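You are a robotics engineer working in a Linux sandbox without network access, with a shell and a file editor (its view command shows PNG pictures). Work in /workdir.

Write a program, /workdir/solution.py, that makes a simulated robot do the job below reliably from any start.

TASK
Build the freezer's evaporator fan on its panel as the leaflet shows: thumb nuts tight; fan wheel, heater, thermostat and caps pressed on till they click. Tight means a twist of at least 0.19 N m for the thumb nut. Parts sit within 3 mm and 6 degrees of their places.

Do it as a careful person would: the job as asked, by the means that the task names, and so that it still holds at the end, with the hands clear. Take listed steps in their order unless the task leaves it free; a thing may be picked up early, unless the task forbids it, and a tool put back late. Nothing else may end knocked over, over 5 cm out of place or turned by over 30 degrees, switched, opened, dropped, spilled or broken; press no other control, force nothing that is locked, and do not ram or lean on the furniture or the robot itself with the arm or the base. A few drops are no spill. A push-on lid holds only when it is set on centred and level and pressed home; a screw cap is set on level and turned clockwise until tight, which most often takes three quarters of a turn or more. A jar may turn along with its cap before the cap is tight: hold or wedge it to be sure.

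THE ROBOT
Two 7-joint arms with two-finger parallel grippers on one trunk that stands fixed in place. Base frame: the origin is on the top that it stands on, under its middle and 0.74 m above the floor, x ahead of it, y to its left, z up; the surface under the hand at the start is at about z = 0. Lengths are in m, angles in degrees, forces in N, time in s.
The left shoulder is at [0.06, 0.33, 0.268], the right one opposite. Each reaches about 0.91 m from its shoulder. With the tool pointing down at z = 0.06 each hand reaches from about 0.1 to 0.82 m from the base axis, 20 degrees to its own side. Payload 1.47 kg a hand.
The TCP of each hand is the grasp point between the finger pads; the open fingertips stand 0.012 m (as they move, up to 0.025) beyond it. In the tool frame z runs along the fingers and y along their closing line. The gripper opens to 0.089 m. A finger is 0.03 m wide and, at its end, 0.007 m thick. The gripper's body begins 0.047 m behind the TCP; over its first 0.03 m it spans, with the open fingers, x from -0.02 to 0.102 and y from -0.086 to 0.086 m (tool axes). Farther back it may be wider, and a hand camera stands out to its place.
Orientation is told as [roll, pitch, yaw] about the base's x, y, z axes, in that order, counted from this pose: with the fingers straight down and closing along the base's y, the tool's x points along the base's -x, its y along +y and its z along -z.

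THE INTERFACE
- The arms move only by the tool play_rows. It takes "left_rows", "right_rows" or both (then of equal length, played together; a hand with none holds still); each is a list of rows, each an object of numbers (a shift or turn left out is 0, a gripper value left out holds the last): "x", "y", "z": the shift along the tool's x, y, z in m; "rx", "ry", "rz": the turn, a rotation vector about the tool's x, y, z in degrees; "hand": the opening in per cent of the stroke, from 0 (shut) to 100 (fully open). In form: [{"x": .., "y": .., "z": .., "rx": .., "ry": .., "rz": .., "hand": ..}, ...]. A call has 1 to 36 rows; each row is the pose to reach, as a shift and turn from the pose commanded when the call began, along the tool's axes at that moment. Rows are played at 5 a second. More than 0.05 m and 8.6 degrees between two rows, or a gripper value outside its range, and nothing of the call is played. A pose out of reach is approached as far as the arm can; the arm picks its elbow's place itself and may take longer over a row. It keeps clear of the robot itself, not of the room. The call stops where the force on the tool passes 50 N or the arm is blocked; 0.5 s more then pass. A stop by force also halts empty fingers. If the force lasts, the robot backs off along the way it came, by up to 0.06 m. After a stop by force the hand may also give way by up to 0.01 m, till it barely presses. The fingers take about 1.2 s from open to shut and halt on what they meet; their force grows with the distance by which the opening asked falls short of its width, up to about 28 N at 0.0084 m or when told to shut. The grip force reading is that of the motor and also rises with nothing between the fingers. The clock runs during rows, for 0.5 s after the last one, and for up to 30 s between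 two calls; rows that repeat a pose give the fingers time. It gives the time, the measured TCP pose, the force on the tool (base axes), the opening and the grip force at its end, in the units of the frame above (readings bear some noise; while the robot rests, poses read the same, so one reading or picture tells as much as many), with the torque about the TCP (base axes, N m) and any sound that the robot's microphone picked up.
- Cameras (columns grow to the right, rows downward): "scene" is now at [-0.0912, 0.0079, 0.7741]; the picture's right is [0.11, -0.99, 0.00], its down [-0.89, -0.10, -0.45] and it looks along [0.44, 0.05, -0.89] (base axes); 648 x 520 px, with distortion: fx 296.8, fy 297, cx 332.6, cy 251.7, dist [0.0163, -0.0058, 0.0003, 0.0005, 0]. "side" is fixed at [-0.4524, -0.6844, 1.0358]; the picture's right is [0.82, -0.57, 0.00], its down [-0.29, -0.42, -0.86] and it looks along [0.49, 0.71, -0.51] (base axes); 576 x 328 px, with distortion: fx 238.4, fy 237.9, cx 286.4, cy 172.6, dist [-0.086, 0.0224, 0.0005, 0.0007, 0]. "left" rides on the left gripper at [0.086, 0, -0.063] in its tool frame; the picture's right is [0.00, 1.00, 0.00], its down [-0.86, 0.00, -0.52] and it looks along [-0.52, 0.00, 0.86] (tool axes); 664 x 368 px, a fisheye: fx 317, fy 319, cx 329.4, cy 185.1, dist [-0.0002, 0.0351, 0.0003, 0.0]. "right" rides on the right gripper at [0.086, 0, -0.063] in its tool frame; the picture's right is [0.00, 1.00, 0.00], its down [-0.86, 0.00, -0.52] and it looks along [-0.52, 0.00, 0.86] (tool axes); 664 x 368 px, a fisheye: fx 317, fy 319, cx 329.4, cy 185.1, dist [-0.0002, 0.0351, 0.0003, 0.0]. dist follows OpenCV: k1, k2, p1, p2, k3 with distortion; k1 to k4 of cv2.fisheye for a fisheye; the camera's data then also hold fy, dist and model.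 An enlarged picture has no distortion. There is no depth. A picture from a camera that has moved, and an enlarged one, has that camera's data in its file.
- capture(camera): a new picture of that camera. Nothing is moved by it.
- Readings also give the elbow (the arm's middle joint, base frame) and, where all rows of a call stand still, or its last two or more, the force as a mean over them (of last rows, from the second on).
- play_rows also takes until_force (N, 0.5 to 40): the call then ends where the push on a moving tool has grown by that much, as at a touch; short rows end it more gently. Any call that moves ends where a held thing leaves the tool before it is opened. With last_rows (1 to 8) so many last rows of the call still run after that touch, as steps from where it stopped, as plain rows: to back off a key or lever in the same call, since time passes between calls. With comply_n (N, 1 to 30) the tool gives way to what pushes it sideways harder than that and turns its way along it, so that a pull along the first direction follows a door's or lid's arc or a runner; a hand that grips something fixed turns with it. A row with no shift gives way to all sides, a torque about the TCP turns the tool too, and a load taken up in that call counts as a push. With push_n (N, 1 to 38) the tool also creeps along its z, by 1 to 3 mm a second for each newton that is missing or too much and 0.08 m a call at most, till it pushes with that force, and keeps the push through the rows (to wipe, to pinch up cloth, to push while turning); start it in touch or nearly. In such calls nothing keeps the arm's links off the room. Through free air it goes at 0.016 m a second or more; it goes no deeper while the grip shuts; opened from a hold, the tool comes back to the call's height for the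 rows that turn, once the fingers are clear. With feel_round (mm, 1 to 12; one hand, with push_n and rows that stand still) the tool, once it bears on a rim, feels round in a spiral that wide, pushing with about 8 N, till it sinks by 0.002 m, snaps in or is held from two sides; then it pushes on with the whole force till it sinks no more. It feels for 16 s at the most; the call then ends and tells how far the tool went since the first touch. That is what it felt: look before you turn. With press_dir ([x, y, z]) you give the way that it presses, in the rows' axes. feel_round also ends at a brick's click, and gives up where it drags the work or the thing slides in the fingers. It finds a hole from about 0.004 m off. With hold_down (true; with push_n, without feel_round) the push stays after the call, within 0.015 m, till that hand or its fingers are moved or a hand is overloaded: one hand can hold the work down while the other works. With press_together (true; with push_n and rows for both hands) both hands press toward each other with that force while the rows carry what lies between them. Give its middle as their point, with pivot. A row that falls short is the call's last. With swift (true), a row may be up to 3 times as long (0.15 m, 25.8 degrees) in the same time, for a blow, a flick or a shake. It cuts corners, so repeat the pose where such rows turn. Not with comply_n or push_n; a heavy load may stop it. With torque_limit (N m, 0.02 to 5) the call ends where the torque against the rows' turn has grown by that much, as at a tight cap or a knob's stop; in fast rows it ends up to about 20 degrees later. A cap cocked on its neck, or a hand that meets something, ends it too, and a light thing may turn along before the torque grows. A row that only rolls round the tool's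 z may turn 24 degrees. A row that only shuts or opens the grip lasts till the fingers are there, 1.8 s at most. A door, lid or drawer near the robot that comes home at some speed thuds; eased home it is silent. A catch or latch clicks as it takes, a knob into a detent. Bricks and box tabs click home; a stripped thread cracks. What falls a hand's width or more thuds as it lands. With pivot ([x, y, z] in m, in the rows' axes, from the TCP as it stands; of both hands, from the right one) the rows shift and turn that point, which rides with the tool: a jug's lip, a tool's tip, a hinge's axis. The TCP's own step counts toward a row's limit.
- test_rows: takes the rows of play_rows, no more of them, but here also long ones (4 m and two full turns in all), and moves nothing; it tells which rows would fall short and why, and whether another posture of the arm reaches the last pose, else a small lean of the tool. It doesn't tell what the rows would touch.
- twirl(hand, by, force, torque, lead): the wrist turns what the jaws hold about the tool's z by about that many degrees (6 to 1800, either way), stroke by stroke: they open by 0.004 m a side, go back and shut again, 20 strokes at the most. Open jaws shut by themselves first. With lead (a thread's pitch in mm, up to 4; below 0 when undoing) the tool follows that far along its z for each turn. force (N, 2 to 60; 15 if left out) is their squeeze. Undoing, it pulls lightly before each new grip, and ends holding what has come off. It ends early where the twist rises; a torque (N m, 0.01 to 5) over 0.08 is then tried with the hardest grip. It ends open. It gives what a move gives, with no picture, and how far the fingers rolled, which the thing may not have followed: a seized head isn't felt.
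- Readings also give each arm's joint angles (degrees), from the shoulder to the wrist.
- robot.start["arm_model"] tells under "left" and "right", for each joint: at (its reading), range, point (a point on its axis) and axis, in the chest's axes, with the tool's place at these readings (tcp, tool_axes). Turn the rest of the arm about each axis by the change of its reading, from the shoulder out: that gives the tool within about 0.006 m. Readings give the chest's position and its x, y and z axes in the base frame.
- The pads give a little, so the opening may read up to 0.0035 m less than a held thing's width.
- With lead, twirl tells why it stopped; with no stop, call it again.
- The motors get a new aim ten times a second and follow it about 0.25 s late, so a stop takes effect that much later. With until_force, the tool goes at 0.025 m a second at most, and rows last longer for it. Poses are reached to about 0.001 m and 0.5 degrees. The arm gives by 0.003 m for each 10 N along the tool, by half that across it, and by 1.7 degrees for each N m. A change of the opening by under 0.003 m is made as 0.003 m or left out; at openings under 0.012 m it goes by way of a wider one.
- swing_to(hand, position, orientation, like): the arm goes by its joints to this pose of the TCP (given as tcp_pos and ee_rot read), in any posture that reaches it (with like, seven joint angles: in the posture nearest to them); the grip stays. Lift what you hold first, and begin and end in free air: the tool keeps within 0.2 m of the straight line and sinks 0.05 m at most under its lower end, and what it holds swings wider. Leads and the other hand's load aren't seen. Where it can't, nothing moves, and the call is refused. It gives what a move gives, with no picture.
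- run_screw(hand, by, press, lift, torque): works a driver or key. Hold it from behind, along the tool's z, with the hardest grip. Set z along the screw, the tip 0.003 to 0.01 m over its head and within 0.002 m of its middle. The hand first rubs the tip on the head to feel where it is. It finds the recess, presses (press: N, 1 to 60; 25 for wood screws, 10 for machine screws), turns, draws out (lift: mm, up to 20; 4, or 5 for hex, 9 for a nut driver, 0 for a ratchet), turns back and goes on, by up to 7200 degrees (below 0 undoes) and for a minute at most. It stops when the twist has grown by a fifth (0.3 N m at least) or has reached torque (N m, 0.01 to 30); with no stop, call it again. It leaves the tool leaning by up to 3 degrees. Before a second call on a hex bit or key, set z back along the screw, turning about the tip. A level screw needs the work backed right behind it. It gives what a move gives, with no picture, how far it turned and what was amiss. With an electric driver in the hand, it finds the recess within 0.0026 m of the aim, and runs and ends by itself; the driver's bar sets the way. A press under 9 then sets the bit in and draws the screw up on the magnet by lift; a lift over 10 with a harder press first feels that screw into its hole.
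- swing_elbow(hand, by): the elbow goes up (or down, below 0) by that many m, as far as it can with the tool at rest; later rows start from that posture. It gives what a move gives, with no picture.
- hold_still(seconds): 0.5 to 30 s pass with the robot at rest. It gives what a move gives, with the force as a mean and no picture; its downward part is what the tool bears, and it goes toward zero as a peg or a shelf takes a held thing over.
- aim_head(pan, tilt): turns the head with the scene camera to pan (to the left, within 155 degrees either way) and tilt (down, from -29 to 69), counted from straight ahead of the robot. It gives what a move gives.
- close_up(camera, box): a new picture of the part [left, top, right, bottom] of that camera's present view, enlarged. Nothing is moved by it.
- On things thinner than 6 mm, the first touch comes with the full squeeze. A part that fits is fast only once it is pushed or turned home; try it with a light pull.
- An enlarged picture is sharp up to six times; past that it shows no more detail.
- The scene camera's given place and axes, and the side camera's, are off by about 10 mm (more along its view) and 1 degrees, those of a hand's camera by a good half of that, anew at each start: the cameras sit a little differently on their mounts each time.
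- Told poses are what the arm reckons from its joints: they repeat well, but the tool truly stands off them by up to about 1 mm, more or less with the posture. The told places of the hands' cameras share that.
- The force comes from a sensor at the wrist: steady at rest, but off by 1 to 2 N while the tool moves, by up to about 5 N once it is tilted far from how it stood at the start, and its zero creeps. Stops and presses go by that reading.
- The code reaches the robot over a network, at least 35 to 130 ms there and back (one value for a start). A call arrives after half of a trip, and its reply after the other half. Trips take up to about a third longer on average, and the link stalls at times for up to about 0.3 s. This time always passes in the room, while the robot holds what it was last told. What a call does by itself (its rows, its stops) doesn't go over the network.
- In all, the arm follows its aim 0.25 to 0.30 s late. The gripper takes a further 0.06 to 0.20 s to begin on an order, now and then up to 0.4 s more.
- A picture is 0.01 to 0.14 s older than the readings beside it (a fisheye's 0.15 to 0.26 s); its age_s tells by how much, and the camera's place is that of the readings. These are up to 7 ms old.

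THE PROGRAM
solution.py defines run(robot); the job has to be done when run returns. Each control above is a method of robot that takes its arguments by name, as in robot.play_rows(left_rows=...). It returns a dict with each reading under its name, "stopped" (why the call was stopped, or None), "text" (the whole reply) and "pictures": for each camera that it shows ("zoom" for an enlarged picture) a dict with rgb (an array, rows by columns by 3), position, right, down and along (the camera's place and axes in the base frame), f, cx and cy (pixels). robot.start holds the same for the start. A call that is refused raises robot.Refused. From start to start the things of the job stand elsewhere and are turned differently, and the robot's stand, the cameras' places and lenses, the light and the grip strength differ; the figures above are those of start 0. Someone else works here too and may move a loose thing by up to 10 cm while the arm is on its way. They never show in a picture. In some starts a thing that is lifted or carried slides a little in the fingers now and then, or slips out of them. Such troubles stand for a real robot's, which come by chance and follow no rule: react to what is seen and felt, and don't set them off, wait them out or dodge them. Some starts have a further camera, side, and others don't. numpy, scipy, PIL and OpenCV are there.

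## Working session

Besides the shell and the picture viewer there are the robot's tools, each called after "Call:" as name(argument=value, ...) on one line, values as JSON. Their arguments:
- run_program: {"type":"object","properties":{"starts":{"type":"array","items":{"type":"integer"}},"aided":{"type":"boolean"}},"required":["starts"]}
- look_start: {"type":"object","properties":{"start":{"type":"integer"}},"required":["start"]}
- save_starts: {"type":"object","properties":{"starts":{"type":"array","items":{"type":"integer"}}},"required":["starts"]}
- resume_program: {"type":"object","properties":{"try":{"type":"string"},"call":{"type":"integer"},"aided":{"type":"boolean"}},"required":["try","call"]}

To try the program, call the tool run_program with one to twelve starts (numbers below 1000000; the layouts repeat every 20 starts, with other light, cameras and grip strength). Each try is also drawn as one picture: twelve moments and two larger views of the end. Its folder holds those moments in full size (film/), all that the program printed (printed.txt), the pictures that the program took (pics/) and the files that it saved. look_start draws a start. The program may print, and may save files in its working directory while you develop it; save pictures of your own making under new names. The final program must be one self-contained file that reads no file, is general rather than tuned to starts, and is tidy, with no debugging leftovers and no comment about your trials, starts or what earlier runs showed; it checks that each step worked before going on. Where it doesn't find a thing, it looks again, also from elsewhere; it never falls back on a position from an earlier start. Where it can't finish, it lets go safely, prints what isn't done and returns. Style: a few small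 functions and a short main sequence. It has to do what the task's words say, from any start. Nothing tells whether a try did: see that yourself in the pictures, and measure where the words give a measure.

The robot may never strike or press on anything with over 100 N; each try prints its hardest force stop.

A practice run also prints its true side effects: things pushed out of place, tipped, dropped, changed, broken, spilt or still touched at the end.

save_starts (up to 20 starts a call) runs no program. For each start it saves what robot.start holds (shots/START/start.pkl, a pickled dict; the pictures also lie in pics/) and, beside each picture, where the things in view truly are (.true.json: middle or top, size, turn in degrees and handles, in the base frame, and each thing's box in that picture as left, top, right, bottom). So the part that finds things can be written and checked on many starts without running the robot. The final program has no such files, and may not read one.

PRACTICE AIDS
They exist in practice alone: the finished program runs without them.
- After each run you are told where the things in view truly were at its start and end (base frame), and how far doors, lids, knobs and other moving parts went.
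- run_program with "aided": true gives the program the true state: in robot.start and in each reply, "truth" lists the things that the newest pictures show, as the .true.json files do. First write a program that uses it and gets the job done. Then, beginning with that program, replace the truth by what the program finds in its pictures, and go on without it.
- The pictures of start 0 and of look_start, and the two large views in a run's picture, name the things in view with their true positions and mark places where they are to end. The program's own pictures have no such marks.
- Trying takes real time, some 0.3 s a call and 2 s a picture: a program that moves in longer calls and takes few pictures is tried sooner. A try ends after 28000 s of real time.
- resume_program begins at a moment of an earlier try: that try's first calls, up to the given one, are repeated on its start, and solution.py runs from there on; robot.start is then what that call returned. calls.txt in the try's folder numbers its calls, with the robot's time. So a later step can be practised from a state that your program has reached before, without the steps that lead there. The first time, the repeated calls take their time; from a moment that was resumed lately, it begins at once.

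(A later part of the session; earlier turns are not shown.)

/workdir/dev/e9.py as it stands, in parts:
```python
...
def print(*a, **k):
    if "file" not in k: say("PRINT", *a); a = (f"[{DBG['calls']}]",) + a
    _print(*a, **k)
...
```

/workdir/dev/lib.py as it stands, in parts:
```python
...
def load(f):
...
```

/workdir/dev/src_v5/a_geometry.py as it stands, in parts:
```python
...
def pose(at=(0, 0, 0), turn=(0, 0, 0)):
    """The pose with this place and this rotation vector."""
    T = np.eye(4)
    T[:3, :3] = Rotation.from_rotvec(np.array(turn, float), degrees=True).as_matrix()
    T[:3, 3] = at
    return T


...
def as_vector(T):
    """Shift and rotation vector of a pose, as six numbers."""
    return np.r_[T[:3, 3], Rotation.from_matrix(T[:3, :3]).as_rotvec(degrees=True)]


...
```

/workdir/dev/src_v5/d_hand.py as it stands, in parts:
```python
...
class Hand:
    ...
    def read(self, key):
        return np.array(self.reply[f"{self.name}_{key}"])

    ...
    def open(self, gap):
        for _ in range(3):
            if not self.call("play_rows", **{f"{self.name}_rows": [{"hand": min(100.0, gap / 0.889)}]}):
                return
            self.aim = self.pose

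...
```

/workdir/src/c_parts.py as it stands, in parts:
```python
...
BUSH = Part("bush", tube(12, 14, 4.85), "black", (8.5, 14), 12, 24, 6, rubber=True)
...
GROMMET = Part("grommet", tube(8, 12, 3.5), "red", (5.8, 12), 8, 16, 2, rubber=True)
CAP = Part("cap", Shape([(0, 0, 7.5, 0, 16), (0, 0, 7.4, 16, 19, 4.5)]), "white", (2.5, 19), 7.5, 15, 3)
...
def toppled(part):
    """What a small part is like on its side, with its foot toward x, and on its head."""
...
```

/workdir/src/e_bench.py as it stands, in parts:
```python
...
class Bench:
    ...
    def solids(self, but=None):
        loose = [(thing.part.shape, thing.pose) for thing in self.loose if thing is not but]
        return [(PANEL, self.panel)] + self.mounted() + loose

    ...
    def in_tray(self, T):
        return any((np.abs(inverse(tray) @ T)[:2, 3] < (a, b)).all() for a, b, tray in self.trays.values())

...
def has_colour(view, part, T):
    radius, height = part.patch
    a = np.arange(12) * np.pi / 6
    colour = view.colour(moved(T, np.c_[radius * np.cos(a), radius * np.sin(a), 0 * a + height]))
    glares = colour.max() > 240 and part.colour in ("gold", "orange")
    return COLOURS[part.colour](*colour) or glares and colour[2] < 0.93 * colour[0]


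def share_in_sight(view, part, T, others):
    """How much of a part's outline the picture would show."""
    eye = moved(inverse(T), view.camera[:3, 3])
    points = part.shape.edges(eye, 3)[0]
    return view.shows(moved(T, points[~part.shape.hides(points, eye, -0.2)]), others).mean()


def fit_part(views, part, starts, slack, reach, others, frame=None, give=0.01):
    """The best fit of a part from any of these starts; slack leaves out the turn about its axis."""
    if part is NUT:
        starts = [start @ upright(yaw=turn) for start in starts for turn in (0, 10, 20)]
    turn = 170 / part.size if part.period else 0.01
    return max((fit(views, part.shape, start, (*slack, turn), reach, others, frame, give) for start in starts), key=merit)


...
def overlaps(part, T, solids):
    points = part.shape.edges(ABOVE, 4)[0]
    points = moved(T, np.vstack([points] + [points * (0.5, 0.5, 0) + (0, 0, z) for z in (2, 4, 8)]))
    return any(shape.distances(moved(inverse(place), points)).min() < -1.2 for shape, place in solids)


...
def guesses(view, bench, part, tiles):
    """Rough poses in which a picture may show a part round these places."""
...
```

View /workdir/viz/a.png

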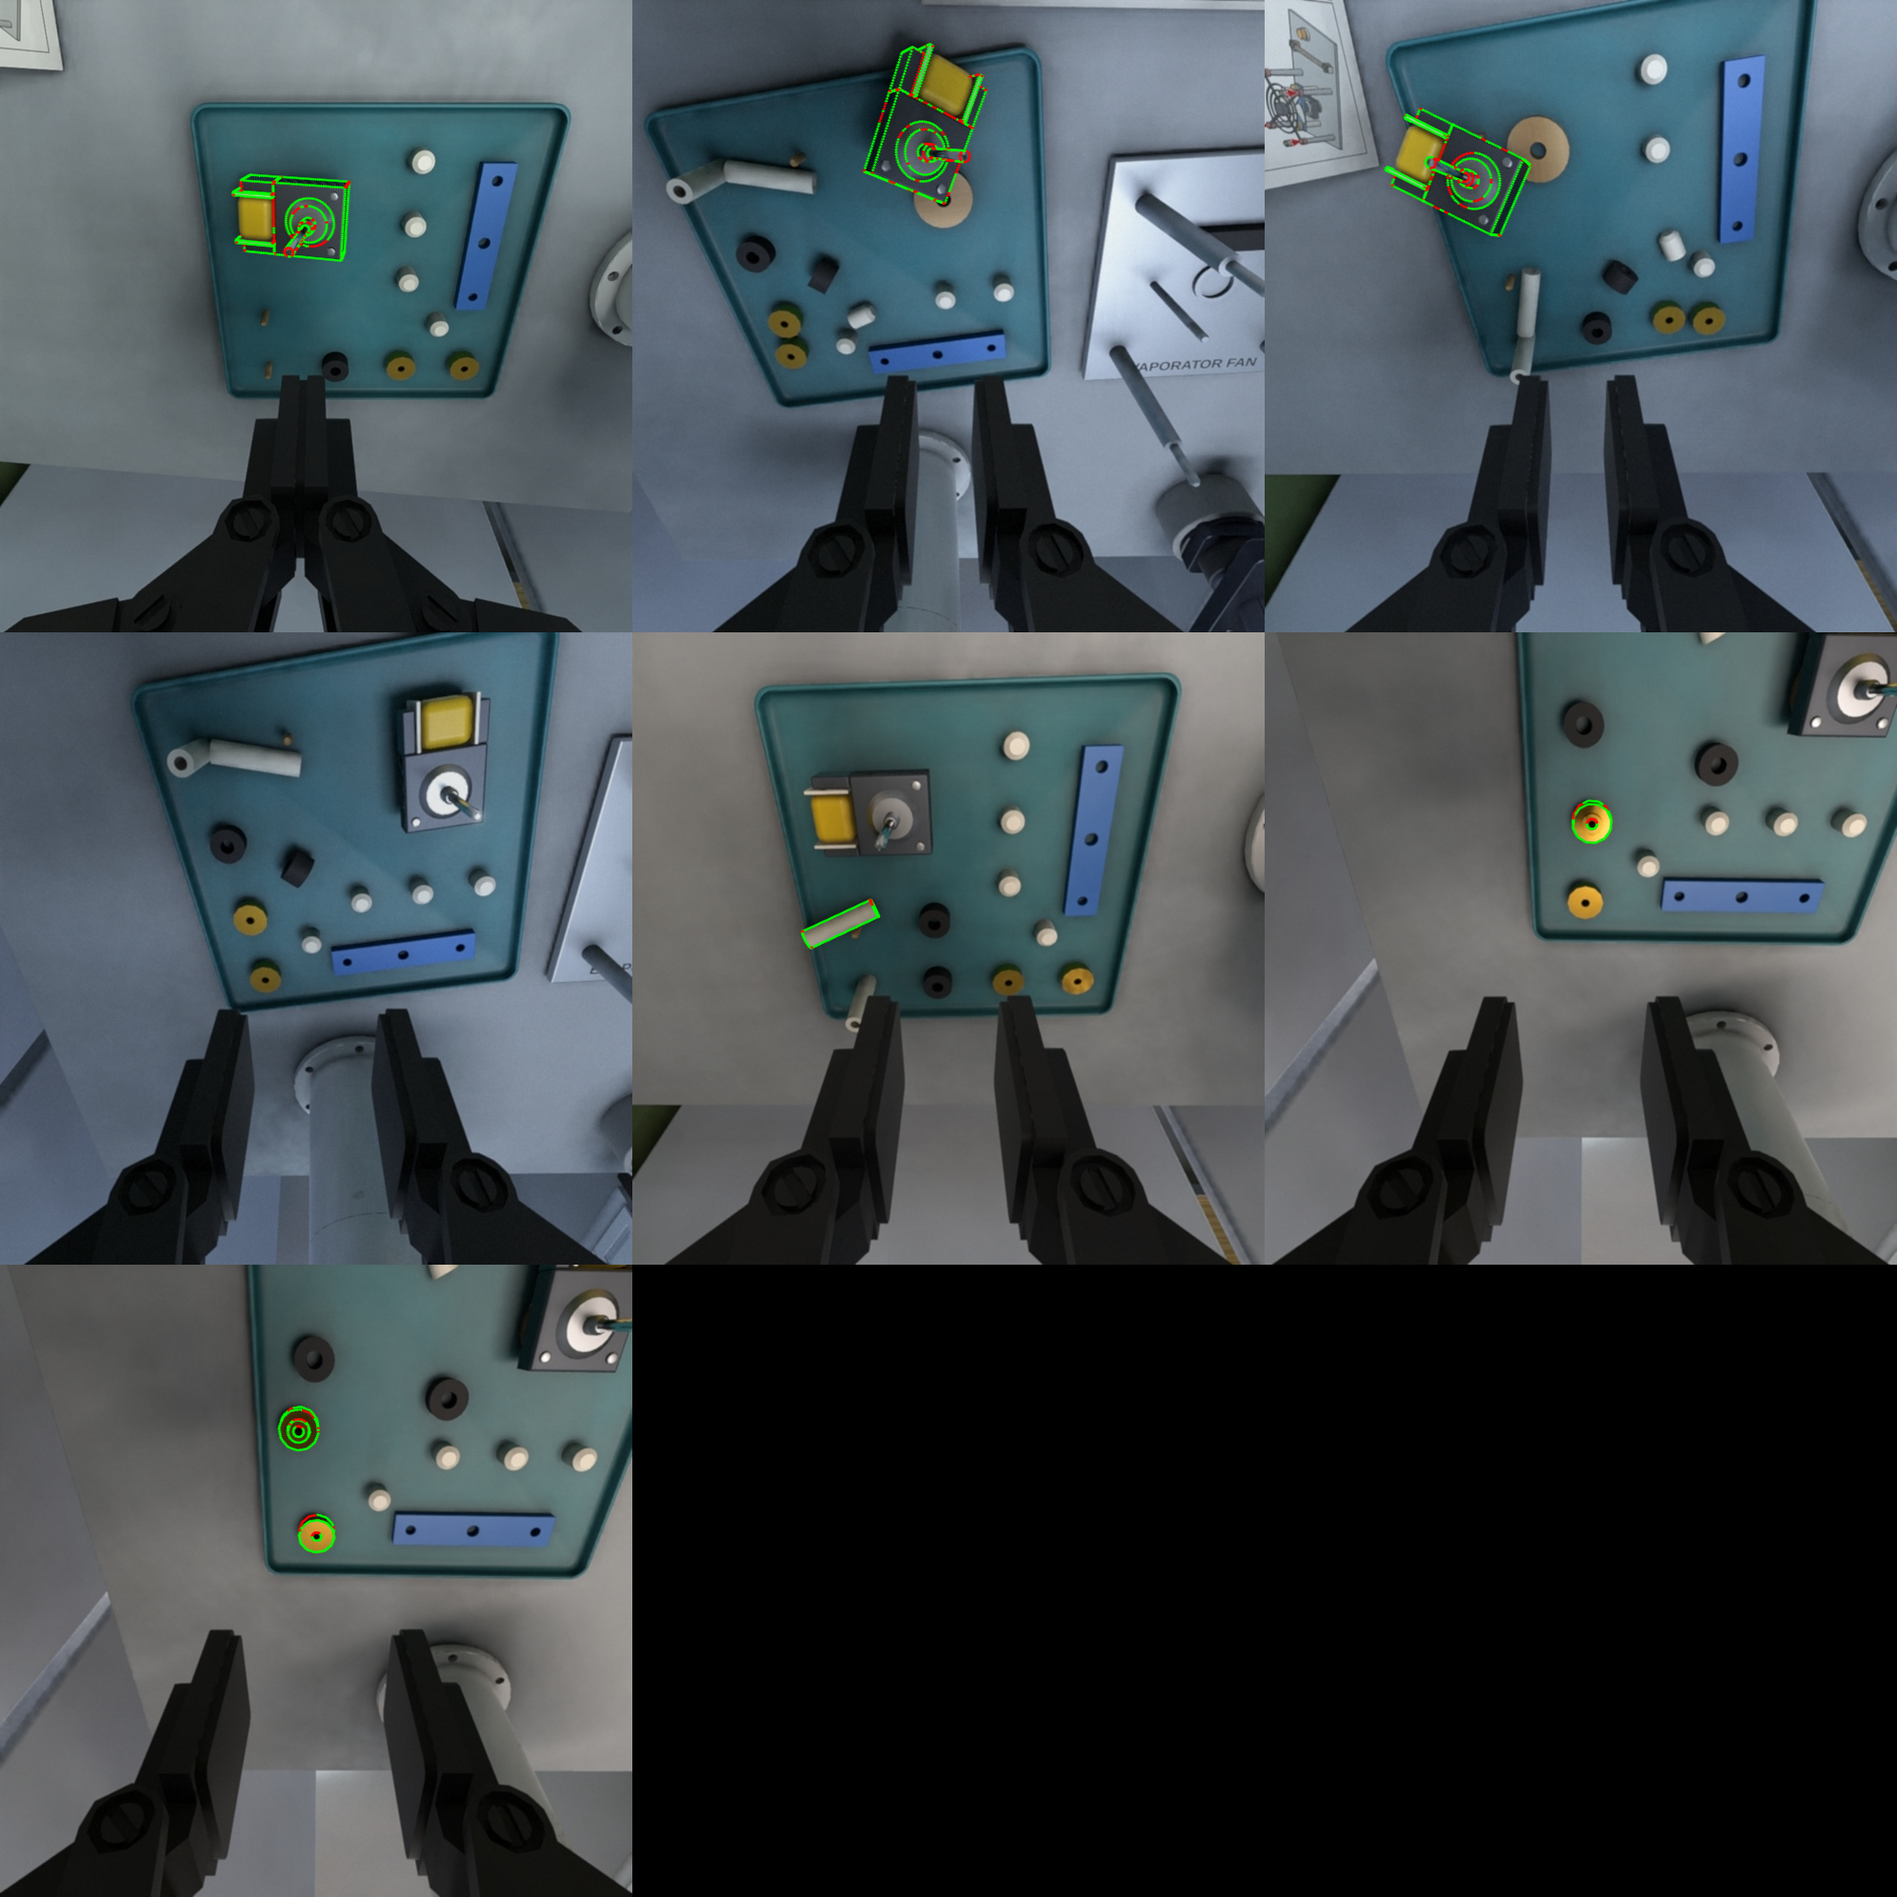

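```bash
cd /workdir; cat > /tmp/t2.py <<'EOF'
__name__='x'; exec(open('/tmp/t1.py').read())
def dbg(f,part,at,k=0):
    v=load('runs/'+f+'.pkl'); b=v.bench; b.upset={part.name}; P=toppled(part)[k]
    for T in guesses(v,b,P,np.array([at]))[:3]:
        fo=fit_part([v],P,[T],(3,3,1.5,.1,.1),3,b.solids())
        print(f,as_vector(T),as_vector(fo.pose),round(fo.share,2),fo.count,'overl',overlaps(P,T,b.solids()),'col',has_colour(v,P,fo.pose),'tray',b.in_tray(T),share_in_sight(v,P,fo.pose,b.solids()))
    print([(t.part.name,t.part.lean,np.round(t.pose[:3,3])) for t in b.loose if t.part.name==part.name])
dbg('031_start3/v0166',BUSH,(297,386))
dbg('031_start3/v0335',BUSH,(297,386))
dbg('031_start3/v0335',CAP,(260,361))
for f in sorted(glob.glob('runs/031_start3/v039*.pkl')+glob.glob('runs/031_start3/v040*.pkl'))[:3]: dbg(f[5:-4],GROMMET,(235,-317))
EOF
python3 /tmp/t2.py
```

```text
031_start3/v0166 [295.5 387.5   4.    0.    0.   55. ] [296.09 386.91   3.86   0.    -0.    57.3 ] 0.54 57 overl False col True tray True 1.0
031_start3/v0166 [256.5 423.5   4.    0.    0.    0. ] [255.77 423.19   3.98   0.    -0.     1.56] 0.34 32 overl True col False tray True 0.5526315789473685
031_start3/v0166 [274.5 341.    4.    0.    0.  110. ] [274.42 341.24   3.95   0.    -0.   111.82] 0.3 43 overl True col True tray True 0.7894736842105263
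[('bush', 0, array([312., 434.,   0.]))]
031_start3/v0335 [297. 386.   4.   0.   0.  55.] [297.11 386.08   3.74   0.    -0.    55.36] 0.67 54 overl False col True tray True 1.0
031_start3/v0335 [261.  359.    4.    0.    0.   27.5] [260.64 359.89   3.91  -0.     0.    29.78] 0.56 52 overl False col True tray True 1.0
031_start3/v0335 [313.5 432.5   4.    0.    0.  110. ] [313.69 432.01   3.83  -0.     0.   105.11] 0.56 45 overl True col True tray True 0.8157894736842105
[('bush', 0, array([312., 437.,   1.]))]
031_start3/v0335 [258.5  365.5    4.     0.     0.   -64.74] [258.1  364.83   3.48   0.    -0.   -63.99] 0.6 53 overl False col True tray True 1.0
031_start3/v0335 [234.5 379.    4.    0.    0.  -30. ] [235.57 379.17   3.71  -0.     0.   -27.61] 0.58 26 overl True col True tray True 0.4852941176470588
031_start3/v0335 [294.5  389.5    4.     0.     0.    52.11] [292.69 391.05   4.15  -0.     0.    58.12] 0.53 59 overl False col False tray True 1.0
[('cap', 0, array([237., 377.,   6.])), ('cap', 0, array([279., 295.,   5.])), ('cap', 0, array([285., 251.,   5.]))]
031_start3/v0400 [ 236.5  -318.5     4.      0.      0.    103.13] [ 236.17 -318.14    3.99    0.     -0.     96.08] 0.76 46 overl False col True tray True 1.0
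031_start3/v0400 [ 223.  -300.5    4.     0.     0.   165. ] [ 223.29 -299.89    3.97    0.     -0.    163.42] 0.36 39 overl True col True tray True 0.8620689655172413
031_start3/v0400 [ 188.5 -299.     4.     0.     0.     0. ] [ 186.78 -298.19    4.15   -0.      0.     -4.39] 0.38 42 overl True col True tray True 0.9298245614035088
[('grommet', 0, array([ 184., -297.,    3.])), ('grommet', 0, array([ 252., -380.,    2.])), ('grommet', 0, array([ 221., -299.,    2.]))]
031_start3/v0402 [ 235.   -318.5     4.      0.      0.    103.13] [ 235.73 -318.49    3.8    -0.      0.    102.58] 0.54 41 overl False col True tray True 1.0
031_start3/v0402 [ 223.   -300.5     4.      0.      0.     41.25] [ 222.7  -299.79    3.96   -0.     -0.     39.24] 0.62 24 overl True col True tray True 0.6491228070175439
031_start3/v0402 [ 188.5  -297.5     4.      0.      0.     41.25] [ 186.03 -297.47    4.28   -0.     -0.     38.74] 0.58 31 overl True col True tray True 0.7017543859649122
[('grommet', 0, array([ 184., -298.,    2.])), ('grommet', 0, array([ 252., -381.,    2.])), ('grommet', 0, array([ 221., -300.,    2.]))]
031_start3/v0404 [ 236.5  -318.5     4.      0.      0.    103.13] [ 236.5  -318.5     4.      0.      0.    103.13] 0.0 0 overl False col True tray True 0.0
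031_start3/v0404 [ 272.5 -359.     4.     0.     0.   165. ] [ 272.5 -359.     4.     0.     0.   165. ] 0.0 0 overl False col False tray True 0.0
031_start3/v0404 [ 188.5  -294.5     4.      0.      0.     61.88] [ 186.74 -296.21    4.49    0.     -0.     61.4 ] 0.61 33 overl True col True tray True 0.896551724137931
[('grommet', 0, array([ 184., -298.,    2.])), ('grommet', 0, array([ 252., -381.,    2.])), ('grommet', 0, array([ 221., -301.,    2.]))]
```

```bash
cd /workdir; wc -l src/*.py; cat src/a_geometry.py src/b_vision.py
```

```text
   72 src/a_geometry.py
  234 src/b_vision.py
  128 src/c_parts.py
  181 src/d_hand.py
  231 src/e_bench.py
  378 src/f_work.py
   98 src/g_main.py
 1322 total
"""Builds the evaporator fan on its panel, step by step as the leaflet shows.

All lengths in this file are in mm and all angles in degrees; poses are 4x4 matrices.
Things are found by fitting the edges of simple solid models to the hand cameras' pictures.
"""
import time
from collections import namedtuple
from dataclasses import dataclass, replace

import cv2
import numpy as np
from scipy.optimize import least_squares
from scipy.spatial.transform import Rotation


class Trouble(Exception):
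    """The job can't go on."""


class Setback(Trouble):
    """This go at a step has failed."""


# ---------------------------------------------------------------- poses

def pose(at=(0, 0, 0), turn=(0, 0, 0)):
    """The pose with this place and this rotation vector."""
    T = np.eye(4)
    T[:3, :3] = Rotation.from_rotvec(np.array(turn, float), degrees=True).as_matrix()
    T[:3, 3] = at
    return T


def upright(x=0, y=0, z=0, yaw=0):
    return pose((x, y, z), (0, 0, yaw))


def inverse(T):
    return np.linalg.inv(T)


def moved(T, points):
    return np.asarray(points, float) @ T[:3, :3].T + T[:3, 3]


def raised(T, by):
    return pose((0, 0, by)) @ T


def as_vector(T):
    """Shift and rotation vector of a pose, as six numbers."""
    return np.r_[T[:3, 3], Rotation.from_matrix(T[:3, :3]).as_rotvec(degrees=True)]


def yaw_of(T):
    return np.degrees(np.arctan2(T[1, 0], T[0, 0]))


def tilt_of(T):
    return np.degrees(np.arccos(np.clip(T[2, 2], -1, 1)))


def wrapped(angle, period=360):
    return (angle + period / 2) % period - period / 2


def apart(A, B):
    return np.linalg.norm(A[:3, 3] - B[:3, 3])


def unit(v):
    return v / np.maximum(np.linalg.norm(v, axis=-1, keepdims=True), 1e-9)


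# ---------------------------------------------------------------- solid models

class Shape:
    """Upright cylinders (x, y, r, z0, z1; with a top radius after them, cones) and boxes
    (x0, x1, y0, y1, z0, z1), with further edges that are circles (x, y, r, z), lines (from, to) or
    wire hoops (r, z, wire radius). Bulk is cylinders and boxes that only hide and obstruct."""

    def __init__(self, cylinders=(), boxes=(), circles=(), lines=(), hoops=(), bulk=()):
        self.cones = [(*c, c[2])[:6] for c in cylinders]
        self.cylinders = [(x, y, min(r0, r1), z0, z1) for x, y, r0, z0, z1, r1 in self.cones]
        self.cylinders += [b for b in bulk if len(b) == 5]
        self.boxes = list(boxes) + [b for b in bulk if len(b) == 6]
        self.circles, self.hoops = list(circles), list(hoops)
        for x, y, r0, z0, z1, r1 in self.cones:
            self.circles += [(x, y, r0, z0), (x, y, r1, z1)]
        self.lines = list(lines)
        for x0, x1, y0, y1, z0, z1 in boxes:
            ring = [(x0, y0), (x1, y0), (x1, y1), (x0, y1)]
            for a, b in zip(ring, ring[1:] + ring[:1]):
                self.lines += [((*a, z0), (*b, z0)), ((*a, z1), (*b, z1)), ((*a, z0), (*a, z1))]

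    def edges(self, eye, step):
        """Points along the edges and outlines seen from eye, with the edges' directions."""
        lines, points, directions = list(self.lines), [], []
        for x, y, r0, z0, z1, r1 in self.cones:
            grazing = (r0 + (r1 - r0) * (eye[2] - z0) / (z1 - z0)) / max(np.hypot(eye[0] - x, eye[1] - y), 0.01)
            for side in (-1, 1) if abs(grazing) < 1 else ():
                a = np.arctan2(eye[1] - y, eye[0] - x) + side * np.arccos(grazing)
                lines.append([(x + r * np.cos(a), y + r * np.sin(a), z) for r, z in ((r0, z0), (r1, z1))])
        for a, b in np.array(lines, float).reshape(-1, 2, 3):
            n = int(np.linalg.norm(b - a) / step + 0.37) + 1
            points.append(a + np.outer((np.arange(n) + 0.5) / n, b - a))
            directions.append(np.tile(unit(b - a), (n, 1)))
        wires = [(0, 0, r, z, side * wire) for r, z, wire in self.hoops for side in (-1, 1)]
        for x, y, r, z, wire in [(*circle, 0) for circle in self.circles] + wires:
            a = np.linspace(0, 2 * np.pi, int(6.3 * r / step) + 6, endpoint=False)
            ring = np.c_[x + r * np.cos(a), y + r * np.sin(a), np.full_like(a, z)]
            directions.append(np.c_[-np.sin(a), np.cos(a), np.zeros_like(a)])
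            points.append(ring + wire * unit(np.cross(directions[-1], eye - ring)) if wire else ring)
        return np.vstack(points), np.vstack(directions)

    def hides(self, points, eye, grow):
        """Which points lie behind a solid, grown by so much all round."""
        ray = eye - points
        ray[np.abs(ray) < 1e-6] = 1e-6
        hidden = np.zeros(len(points), bool)
        for box in self.boxes:
            low, high = np.array(box[::2]) - grow, np.array(box[1::2]) + grow
            t0, t1 = (low - points) / ray, (high - points) / ray
            hidden |= np.minimum(np.maximum(t0, t1).min(1), 1) > np.maximum(np.minimum(t0, t1).max(1), 0)
        flat = (ray[:, :2] ** 2).sum(1)
        for x, y, r, z0, z1 in self.cylinders:
            offset = points[:, :2] - (x, y)
            mid = -(offset * ray[:, :2]).sum(1) / flat
            half = np.sqrt(np.maximum(mid ** 2 - ((offset ** 2).sum(1) - (r + grow) ** 2) / flat, 0))
            t0, t1 = (z0 - grow - points[:, 2]) / ray[:, 2], (z1 + grow - points[:, 2]) / ray[:, 2]
            enter = np.maximum(np.maximum(mid - half, np.minimum(t0, t1)), 0)
            hidden |= np.minimum(np.minimum(mid + half, np.maximum(t0, t1)), 1) > enter
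        return hidden

    def distances(self, points):
        """How near the points come to each of its solids (below 0: inside it)."""
        gaps = [np.maximum(np.array(b[::2]) - points, points - np.array(b[1::2])) for b in self.boxes]
        gaps += [np.c_[np.hypot(points[:, 0] - x, points[:, 1] - y) - r,
                       np.maximum(z0 - points[:, 2], points[:, 2] - z1)] for x, y, r, z0, z1 in self.cylinders]
        return np.array([(np.linalg.norm(np.maximum(gap, 0), axis=1) + np.minimum(gap.max(1), 0)).min() for gap in gaps])


class Turned:
    """A shape as it is when put in the pose T."""

    def __init__(self, shape, T):
        self.shape, self.T, self.back = shape, T, inverse(T)

    def edges(self, eye, step):
        points, directions = self.shape.edges(moved(self.back, eye), step)
        return moved(self.T, points), directions @ self.T[:3, :3].T

    def hides(self, points, eye, grow):
        return self.shape.hides(moved(self.back, points), moved(self.back, eye), grow)

    def distances(self, points):
        return self.shape.distances(moved(self.back, points))


# ---------------------------------------------------------------- pictures

Fit = namedtuple("Fit", "pose share count")


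def merit(found):
    """Edge points that were found speak for a fit, those that weren't against it."""
    return found.count * (found.share - 0.3)


class View:
    """An undistorted picture, the camera's pose, and the (shape, pose) pairs that block its sight."""

    def __init__(self, picture, camera, blockers=()):
        self.rgb = picture["rgb"].astype(np.float32)
        self.lens = np.array([[picture["f"], 0, picture["cx"]], [0, picture["f"], picture["cy"]], [0, 0, 1]])
        self.camera, self.blockers, self.maps = camera, list(blockers), {}
        smooth = cv2.GaussianBlur(16 * np.sqrt(self.rgb + 8), (0, 0), 1.1)
        self.slopes = [cv2.Sobel(smooth, -1, dx, 1 - dx, scale=1 / 8) for dx in (1, 0)]
        self.grain = max(0.25, float(np.median(np.linalg.norm(self.slopes[0], axis=2))))

    def project(self, points):
        seen = moved(inverse(self.camera), points) @ self.lens.T
        return seen[:, :2] / np.maximum(seen[:, 2:], 1), seen[:, 2]

    def on_level(self, pixels, z):
        """The points at this height that these pixels show."""
        rays = np.c_[pixels, np.ones(len(pixels))] @ (self.camera[:3, :3] @ inverse(self.lens)).T
        return self.camera[:3, 3] + rays * (z - self.camera[2, 3]) / np.minimum(rays[:, 2:], -0.01)

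    def shows(self, points, others=(), grow=0.6):
        pixels, depth = self.project(points)
        shown = (depth > 20) & (pixels > 4).all(1) & (pixels < np.array(self.rgb.shape[1::-1]) - 5).all(1)
        for shape, T in [*self.blockers, *others]:
            if shown.any():
                back = inverse(T)
                shown[shown] = ~shape.hides(moved(back, points[shown]), moved(back, self.camera[:3, 3]), grow)
        return shown

    def edges(self, shape, T, step, others=()):
        """The shape's visible edge points: base frame places, pixels, and normals in the picture."""
        eye = moved(inverse(T), self.camera[:3, 3])
        points, directions = shape.edges(eye, step)
        open_ = ~shape.hides(points, eye, -0.2)
        points, directions = moved(T, points[open_]), directions[open_] @ T[:3, :3].T
        shown = self.shows(points, others)
        points, directions = points[shown], directions[shown]
        pixels = self.project(points)[0]
        along = unit(self.project(points + 0.1 * directions)[0] - pixels)
        return points, pixels, np.c_[-along[:, 1], along[:, 0]]

    def nearest_edges(self, pixels, normals, reach):
        """For each pixel: how far along its normal the likeliest edge lies, and how strong it is."""
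        steps = np.arange(-np.ceil(reach) - 1, np.ceil(reach) + 2)
        along = np.c_[normals[:, 1], -normals[:, 0]]
        spots = pixels[:, None] + steps[None, :, None] * normals[:, None]
        sx, sy = (sum(sample(s, spots + k * along[:, None]) for k in (-1.5, 0, 1.5)) / 3 for s in self.slopes)
        nx, ny = normals[:, 0, None, None], normals[:, 1, None, None]
        across = np.linalg.norm(sx * nx + sy * ny, axis=2)
        strength = (across - 1.5 * np.linalg.norm(sx * ny - sy * nx, axis=2))[:, 1:-1] / self.grain
        peak = (across[:, 1:-1] >= across[:, :-2]) & (across[:, 1:-1] > across[:, 2:]) & (strength > 2)
        worth = peak * np.log1p(np.maximum(strength, 0)) * np.exp(-0.7 * (steps[1:-1] / reach) ** 2)
        rows, best = np.arange(len(pixels)), worth.argmax(1)
        a, b, c = (across[rows, best + k] for k in range(3))
        offset = steps[best + 1] + np.clip(0.5 * (a - c) / np.minimum(a - 2 * b + c, -1e-6), -0.5, 0.5)
        return offset, strength[rows, best] * peak[rows, best]

    def edge_maps(self, width):
        """For each of twelve directions, a picture of where such edges are, spread by width pixels."""
        if width not in self.maps:
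            self.maps[width] = []
            for a in np.arange(12) * np.pi / 12:
                c, s = float(np.cos(a)), float(np.sin(a))
                across = np.linalg.norm(self.slopes[0] * c + self.slopes[1] * s, axis=2)
                along = np.linalg.norm(self.slopes[1] * c - self.slopes[0] * s, axis=2)
                edge = np.clip(((across - 2 * along) / self.grain - 1.5) / 5, 0, 1)
                self.maps[width].append(cv2.blur(cv2.dilate(edge, np.ones((width, width), np.uint8)), (width, width)))
        return self.maps[width]

    def colour(self, points):
        return np.median(sample(self.rgb, self.project(points)[0][None])[0], axis=0)


def sample(image, pixels):
    return cv2.remap(image, pixels.astype(np.float32), None, cv2.INTER_LINEAR)


def fit(views, shape, start, slack, reach=3.0, others=(), frame=None, give=0.01):
    """Moves a shape from the pose start till its edges lie on those of the pictures.

    slack is how far it may well shift along and turn about the axes of frame (six numbers), give by how
    many per cent it may be squashed along that frame's y, and reach how far edges are looked for at first.
    share tells how much of the outline was found."""
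    frame = pose(start[:3, 3]) if frame is None else frame
    change, prior = np.zeros(7), np.diag(1 / np.square([*slack, give]))
    for narrowing in (1, 1, 0.7, 0.5, 0.35, 0.25, 0.15, 0.1, 0, 0):
        T = frame @ pose(change[:3], change[3:6]) @ np.diag([1, 1 + change[6] / 100, 1, 1]) @ inverse(frame) @ start
        slopes, errors, weights, hits = [], [], [], []
        for view in views:
            scale = view.lens[0, 0] / apart(view.camera, T)
            points, pixels, normals = view.edges(shape, T, 6 / scale, others)
            if len(points) < 4:
                continue
            span = max(2.5, reach * scale * narrowing)
            offset, strength = view.nearest_edges(pixels, normals, span)
            shifts = [((view.project(points + 0.01 * axis)[0] - pixels) * normals).sum(1) / 0.01 for axis in frame[:3, :3].T]
            pull, local = np.array(shifts).T, moved(inverse(frame), points)
            slopes.append(np.c_[pull, np.radians(np.cross(local, pull)), pull[:, 1] * local[:, 1] / 100])
            errors.append(offset)
            weights.append(np.minimum(strength / 8, 1) / (1 + (offset / (0.35 * span)) ** 2) / (0.6 * span) ** 2)
            hits.append((strength > 0) & (np.abs(offset) < max(1.3, 0.3 * scale)))
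        if not slopes:
            return Fit(start, 0.0, 0)
        J, e, w, hit = np.vstack(slopes), np.concatenate(errors), np.concatenate(weights), np.concatenate(hits)
        change += np.linalg.solve(J.T @ (J * w[:, None]) + prior, J.T @ (w * e) - prior @ change)
        change[6] = np.clip(change[6], -40, 5)
    return Fit(frame @ pose(change[:3], change[3:6]) @ inverse(frame) @ start, float(hit.mean()), len(hit))


def search(view, shape, stance, middle, radius, yaws, cell, others=(), most=4):
    """Slides a shape, held in the pose stance, over the table; returns the best (score, pose) pairs."""
    scale = view.lens[0, 0] / apart(view.camera, upright(*middle) @ stance)
    maps = view.edge_maps(2 * int(max(1, 0.7 * cell * scale)) + 1)
    n = int(radius / cell) + 1
    camera = view.lens @ inverse(view.camera)[:3]
    best, best_yaw = np.zeros((2, 2 * n + 1, 2 * n + 1), np.float32)
    for yaw in yaws:
        T = upright(*middle, 0, yaw) @ stance
        eye = moved(inverse(T), view.camera[:3, 3])
        points, directions = shape.edges(eye, max(2, cell))
        keep = np.flatnonzero(~shape.hides(points, eye, -0.2))
        for other, place in others:
            keep = keep[~other.hides(moved(inverse(place), points[keep]), moved(inverse(place), eye), 0)]
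        keep = keep[np.linspace(0, len(keep) - 1, min(len(keep), 120)).astype(int)]
        points = moved(T, points[keep])
        along = view.project(points + 0.1 * directions[keep] @ T[:3, :3].T)[0] - view.project(points)[0]
        bins = np.round(np.arctan2(along[:, 0], -along[:, 1]) / np.pi * 12).astype(int) % 12
        score, warp = np.zeros_like(best), np.c_[camera[:, :2] * cell, np.zeros(3)]
        for warp[:, 2], b in zip((points - (n * cell, n * cell, 0)) @ camera[:, :3].T + camera[:, 3], bins):
            score += cv2.warpPerspective(maps[b], warp, score.shape, flags=cv2.WARP_INVERSE_MAP)
        score /= len(points)
        best_yaw[score > best] = yaw
        best = np.maximum(best, score)
    rows, cols = np.nonzero((best >= cv2.dilate(best, np.ones((7, 7), np.uint8))) & (best > 0.2))
    order = np.argsort(-best[rows, cols])[:most]
    return [(best[r, c], upright(middle[0] + (c - n) * cell, middle[1] + (r - n) * cell, 0, best_yaw[r, c]) @ stance)
            for r, c in zip(rows[order], cols[order])]
```

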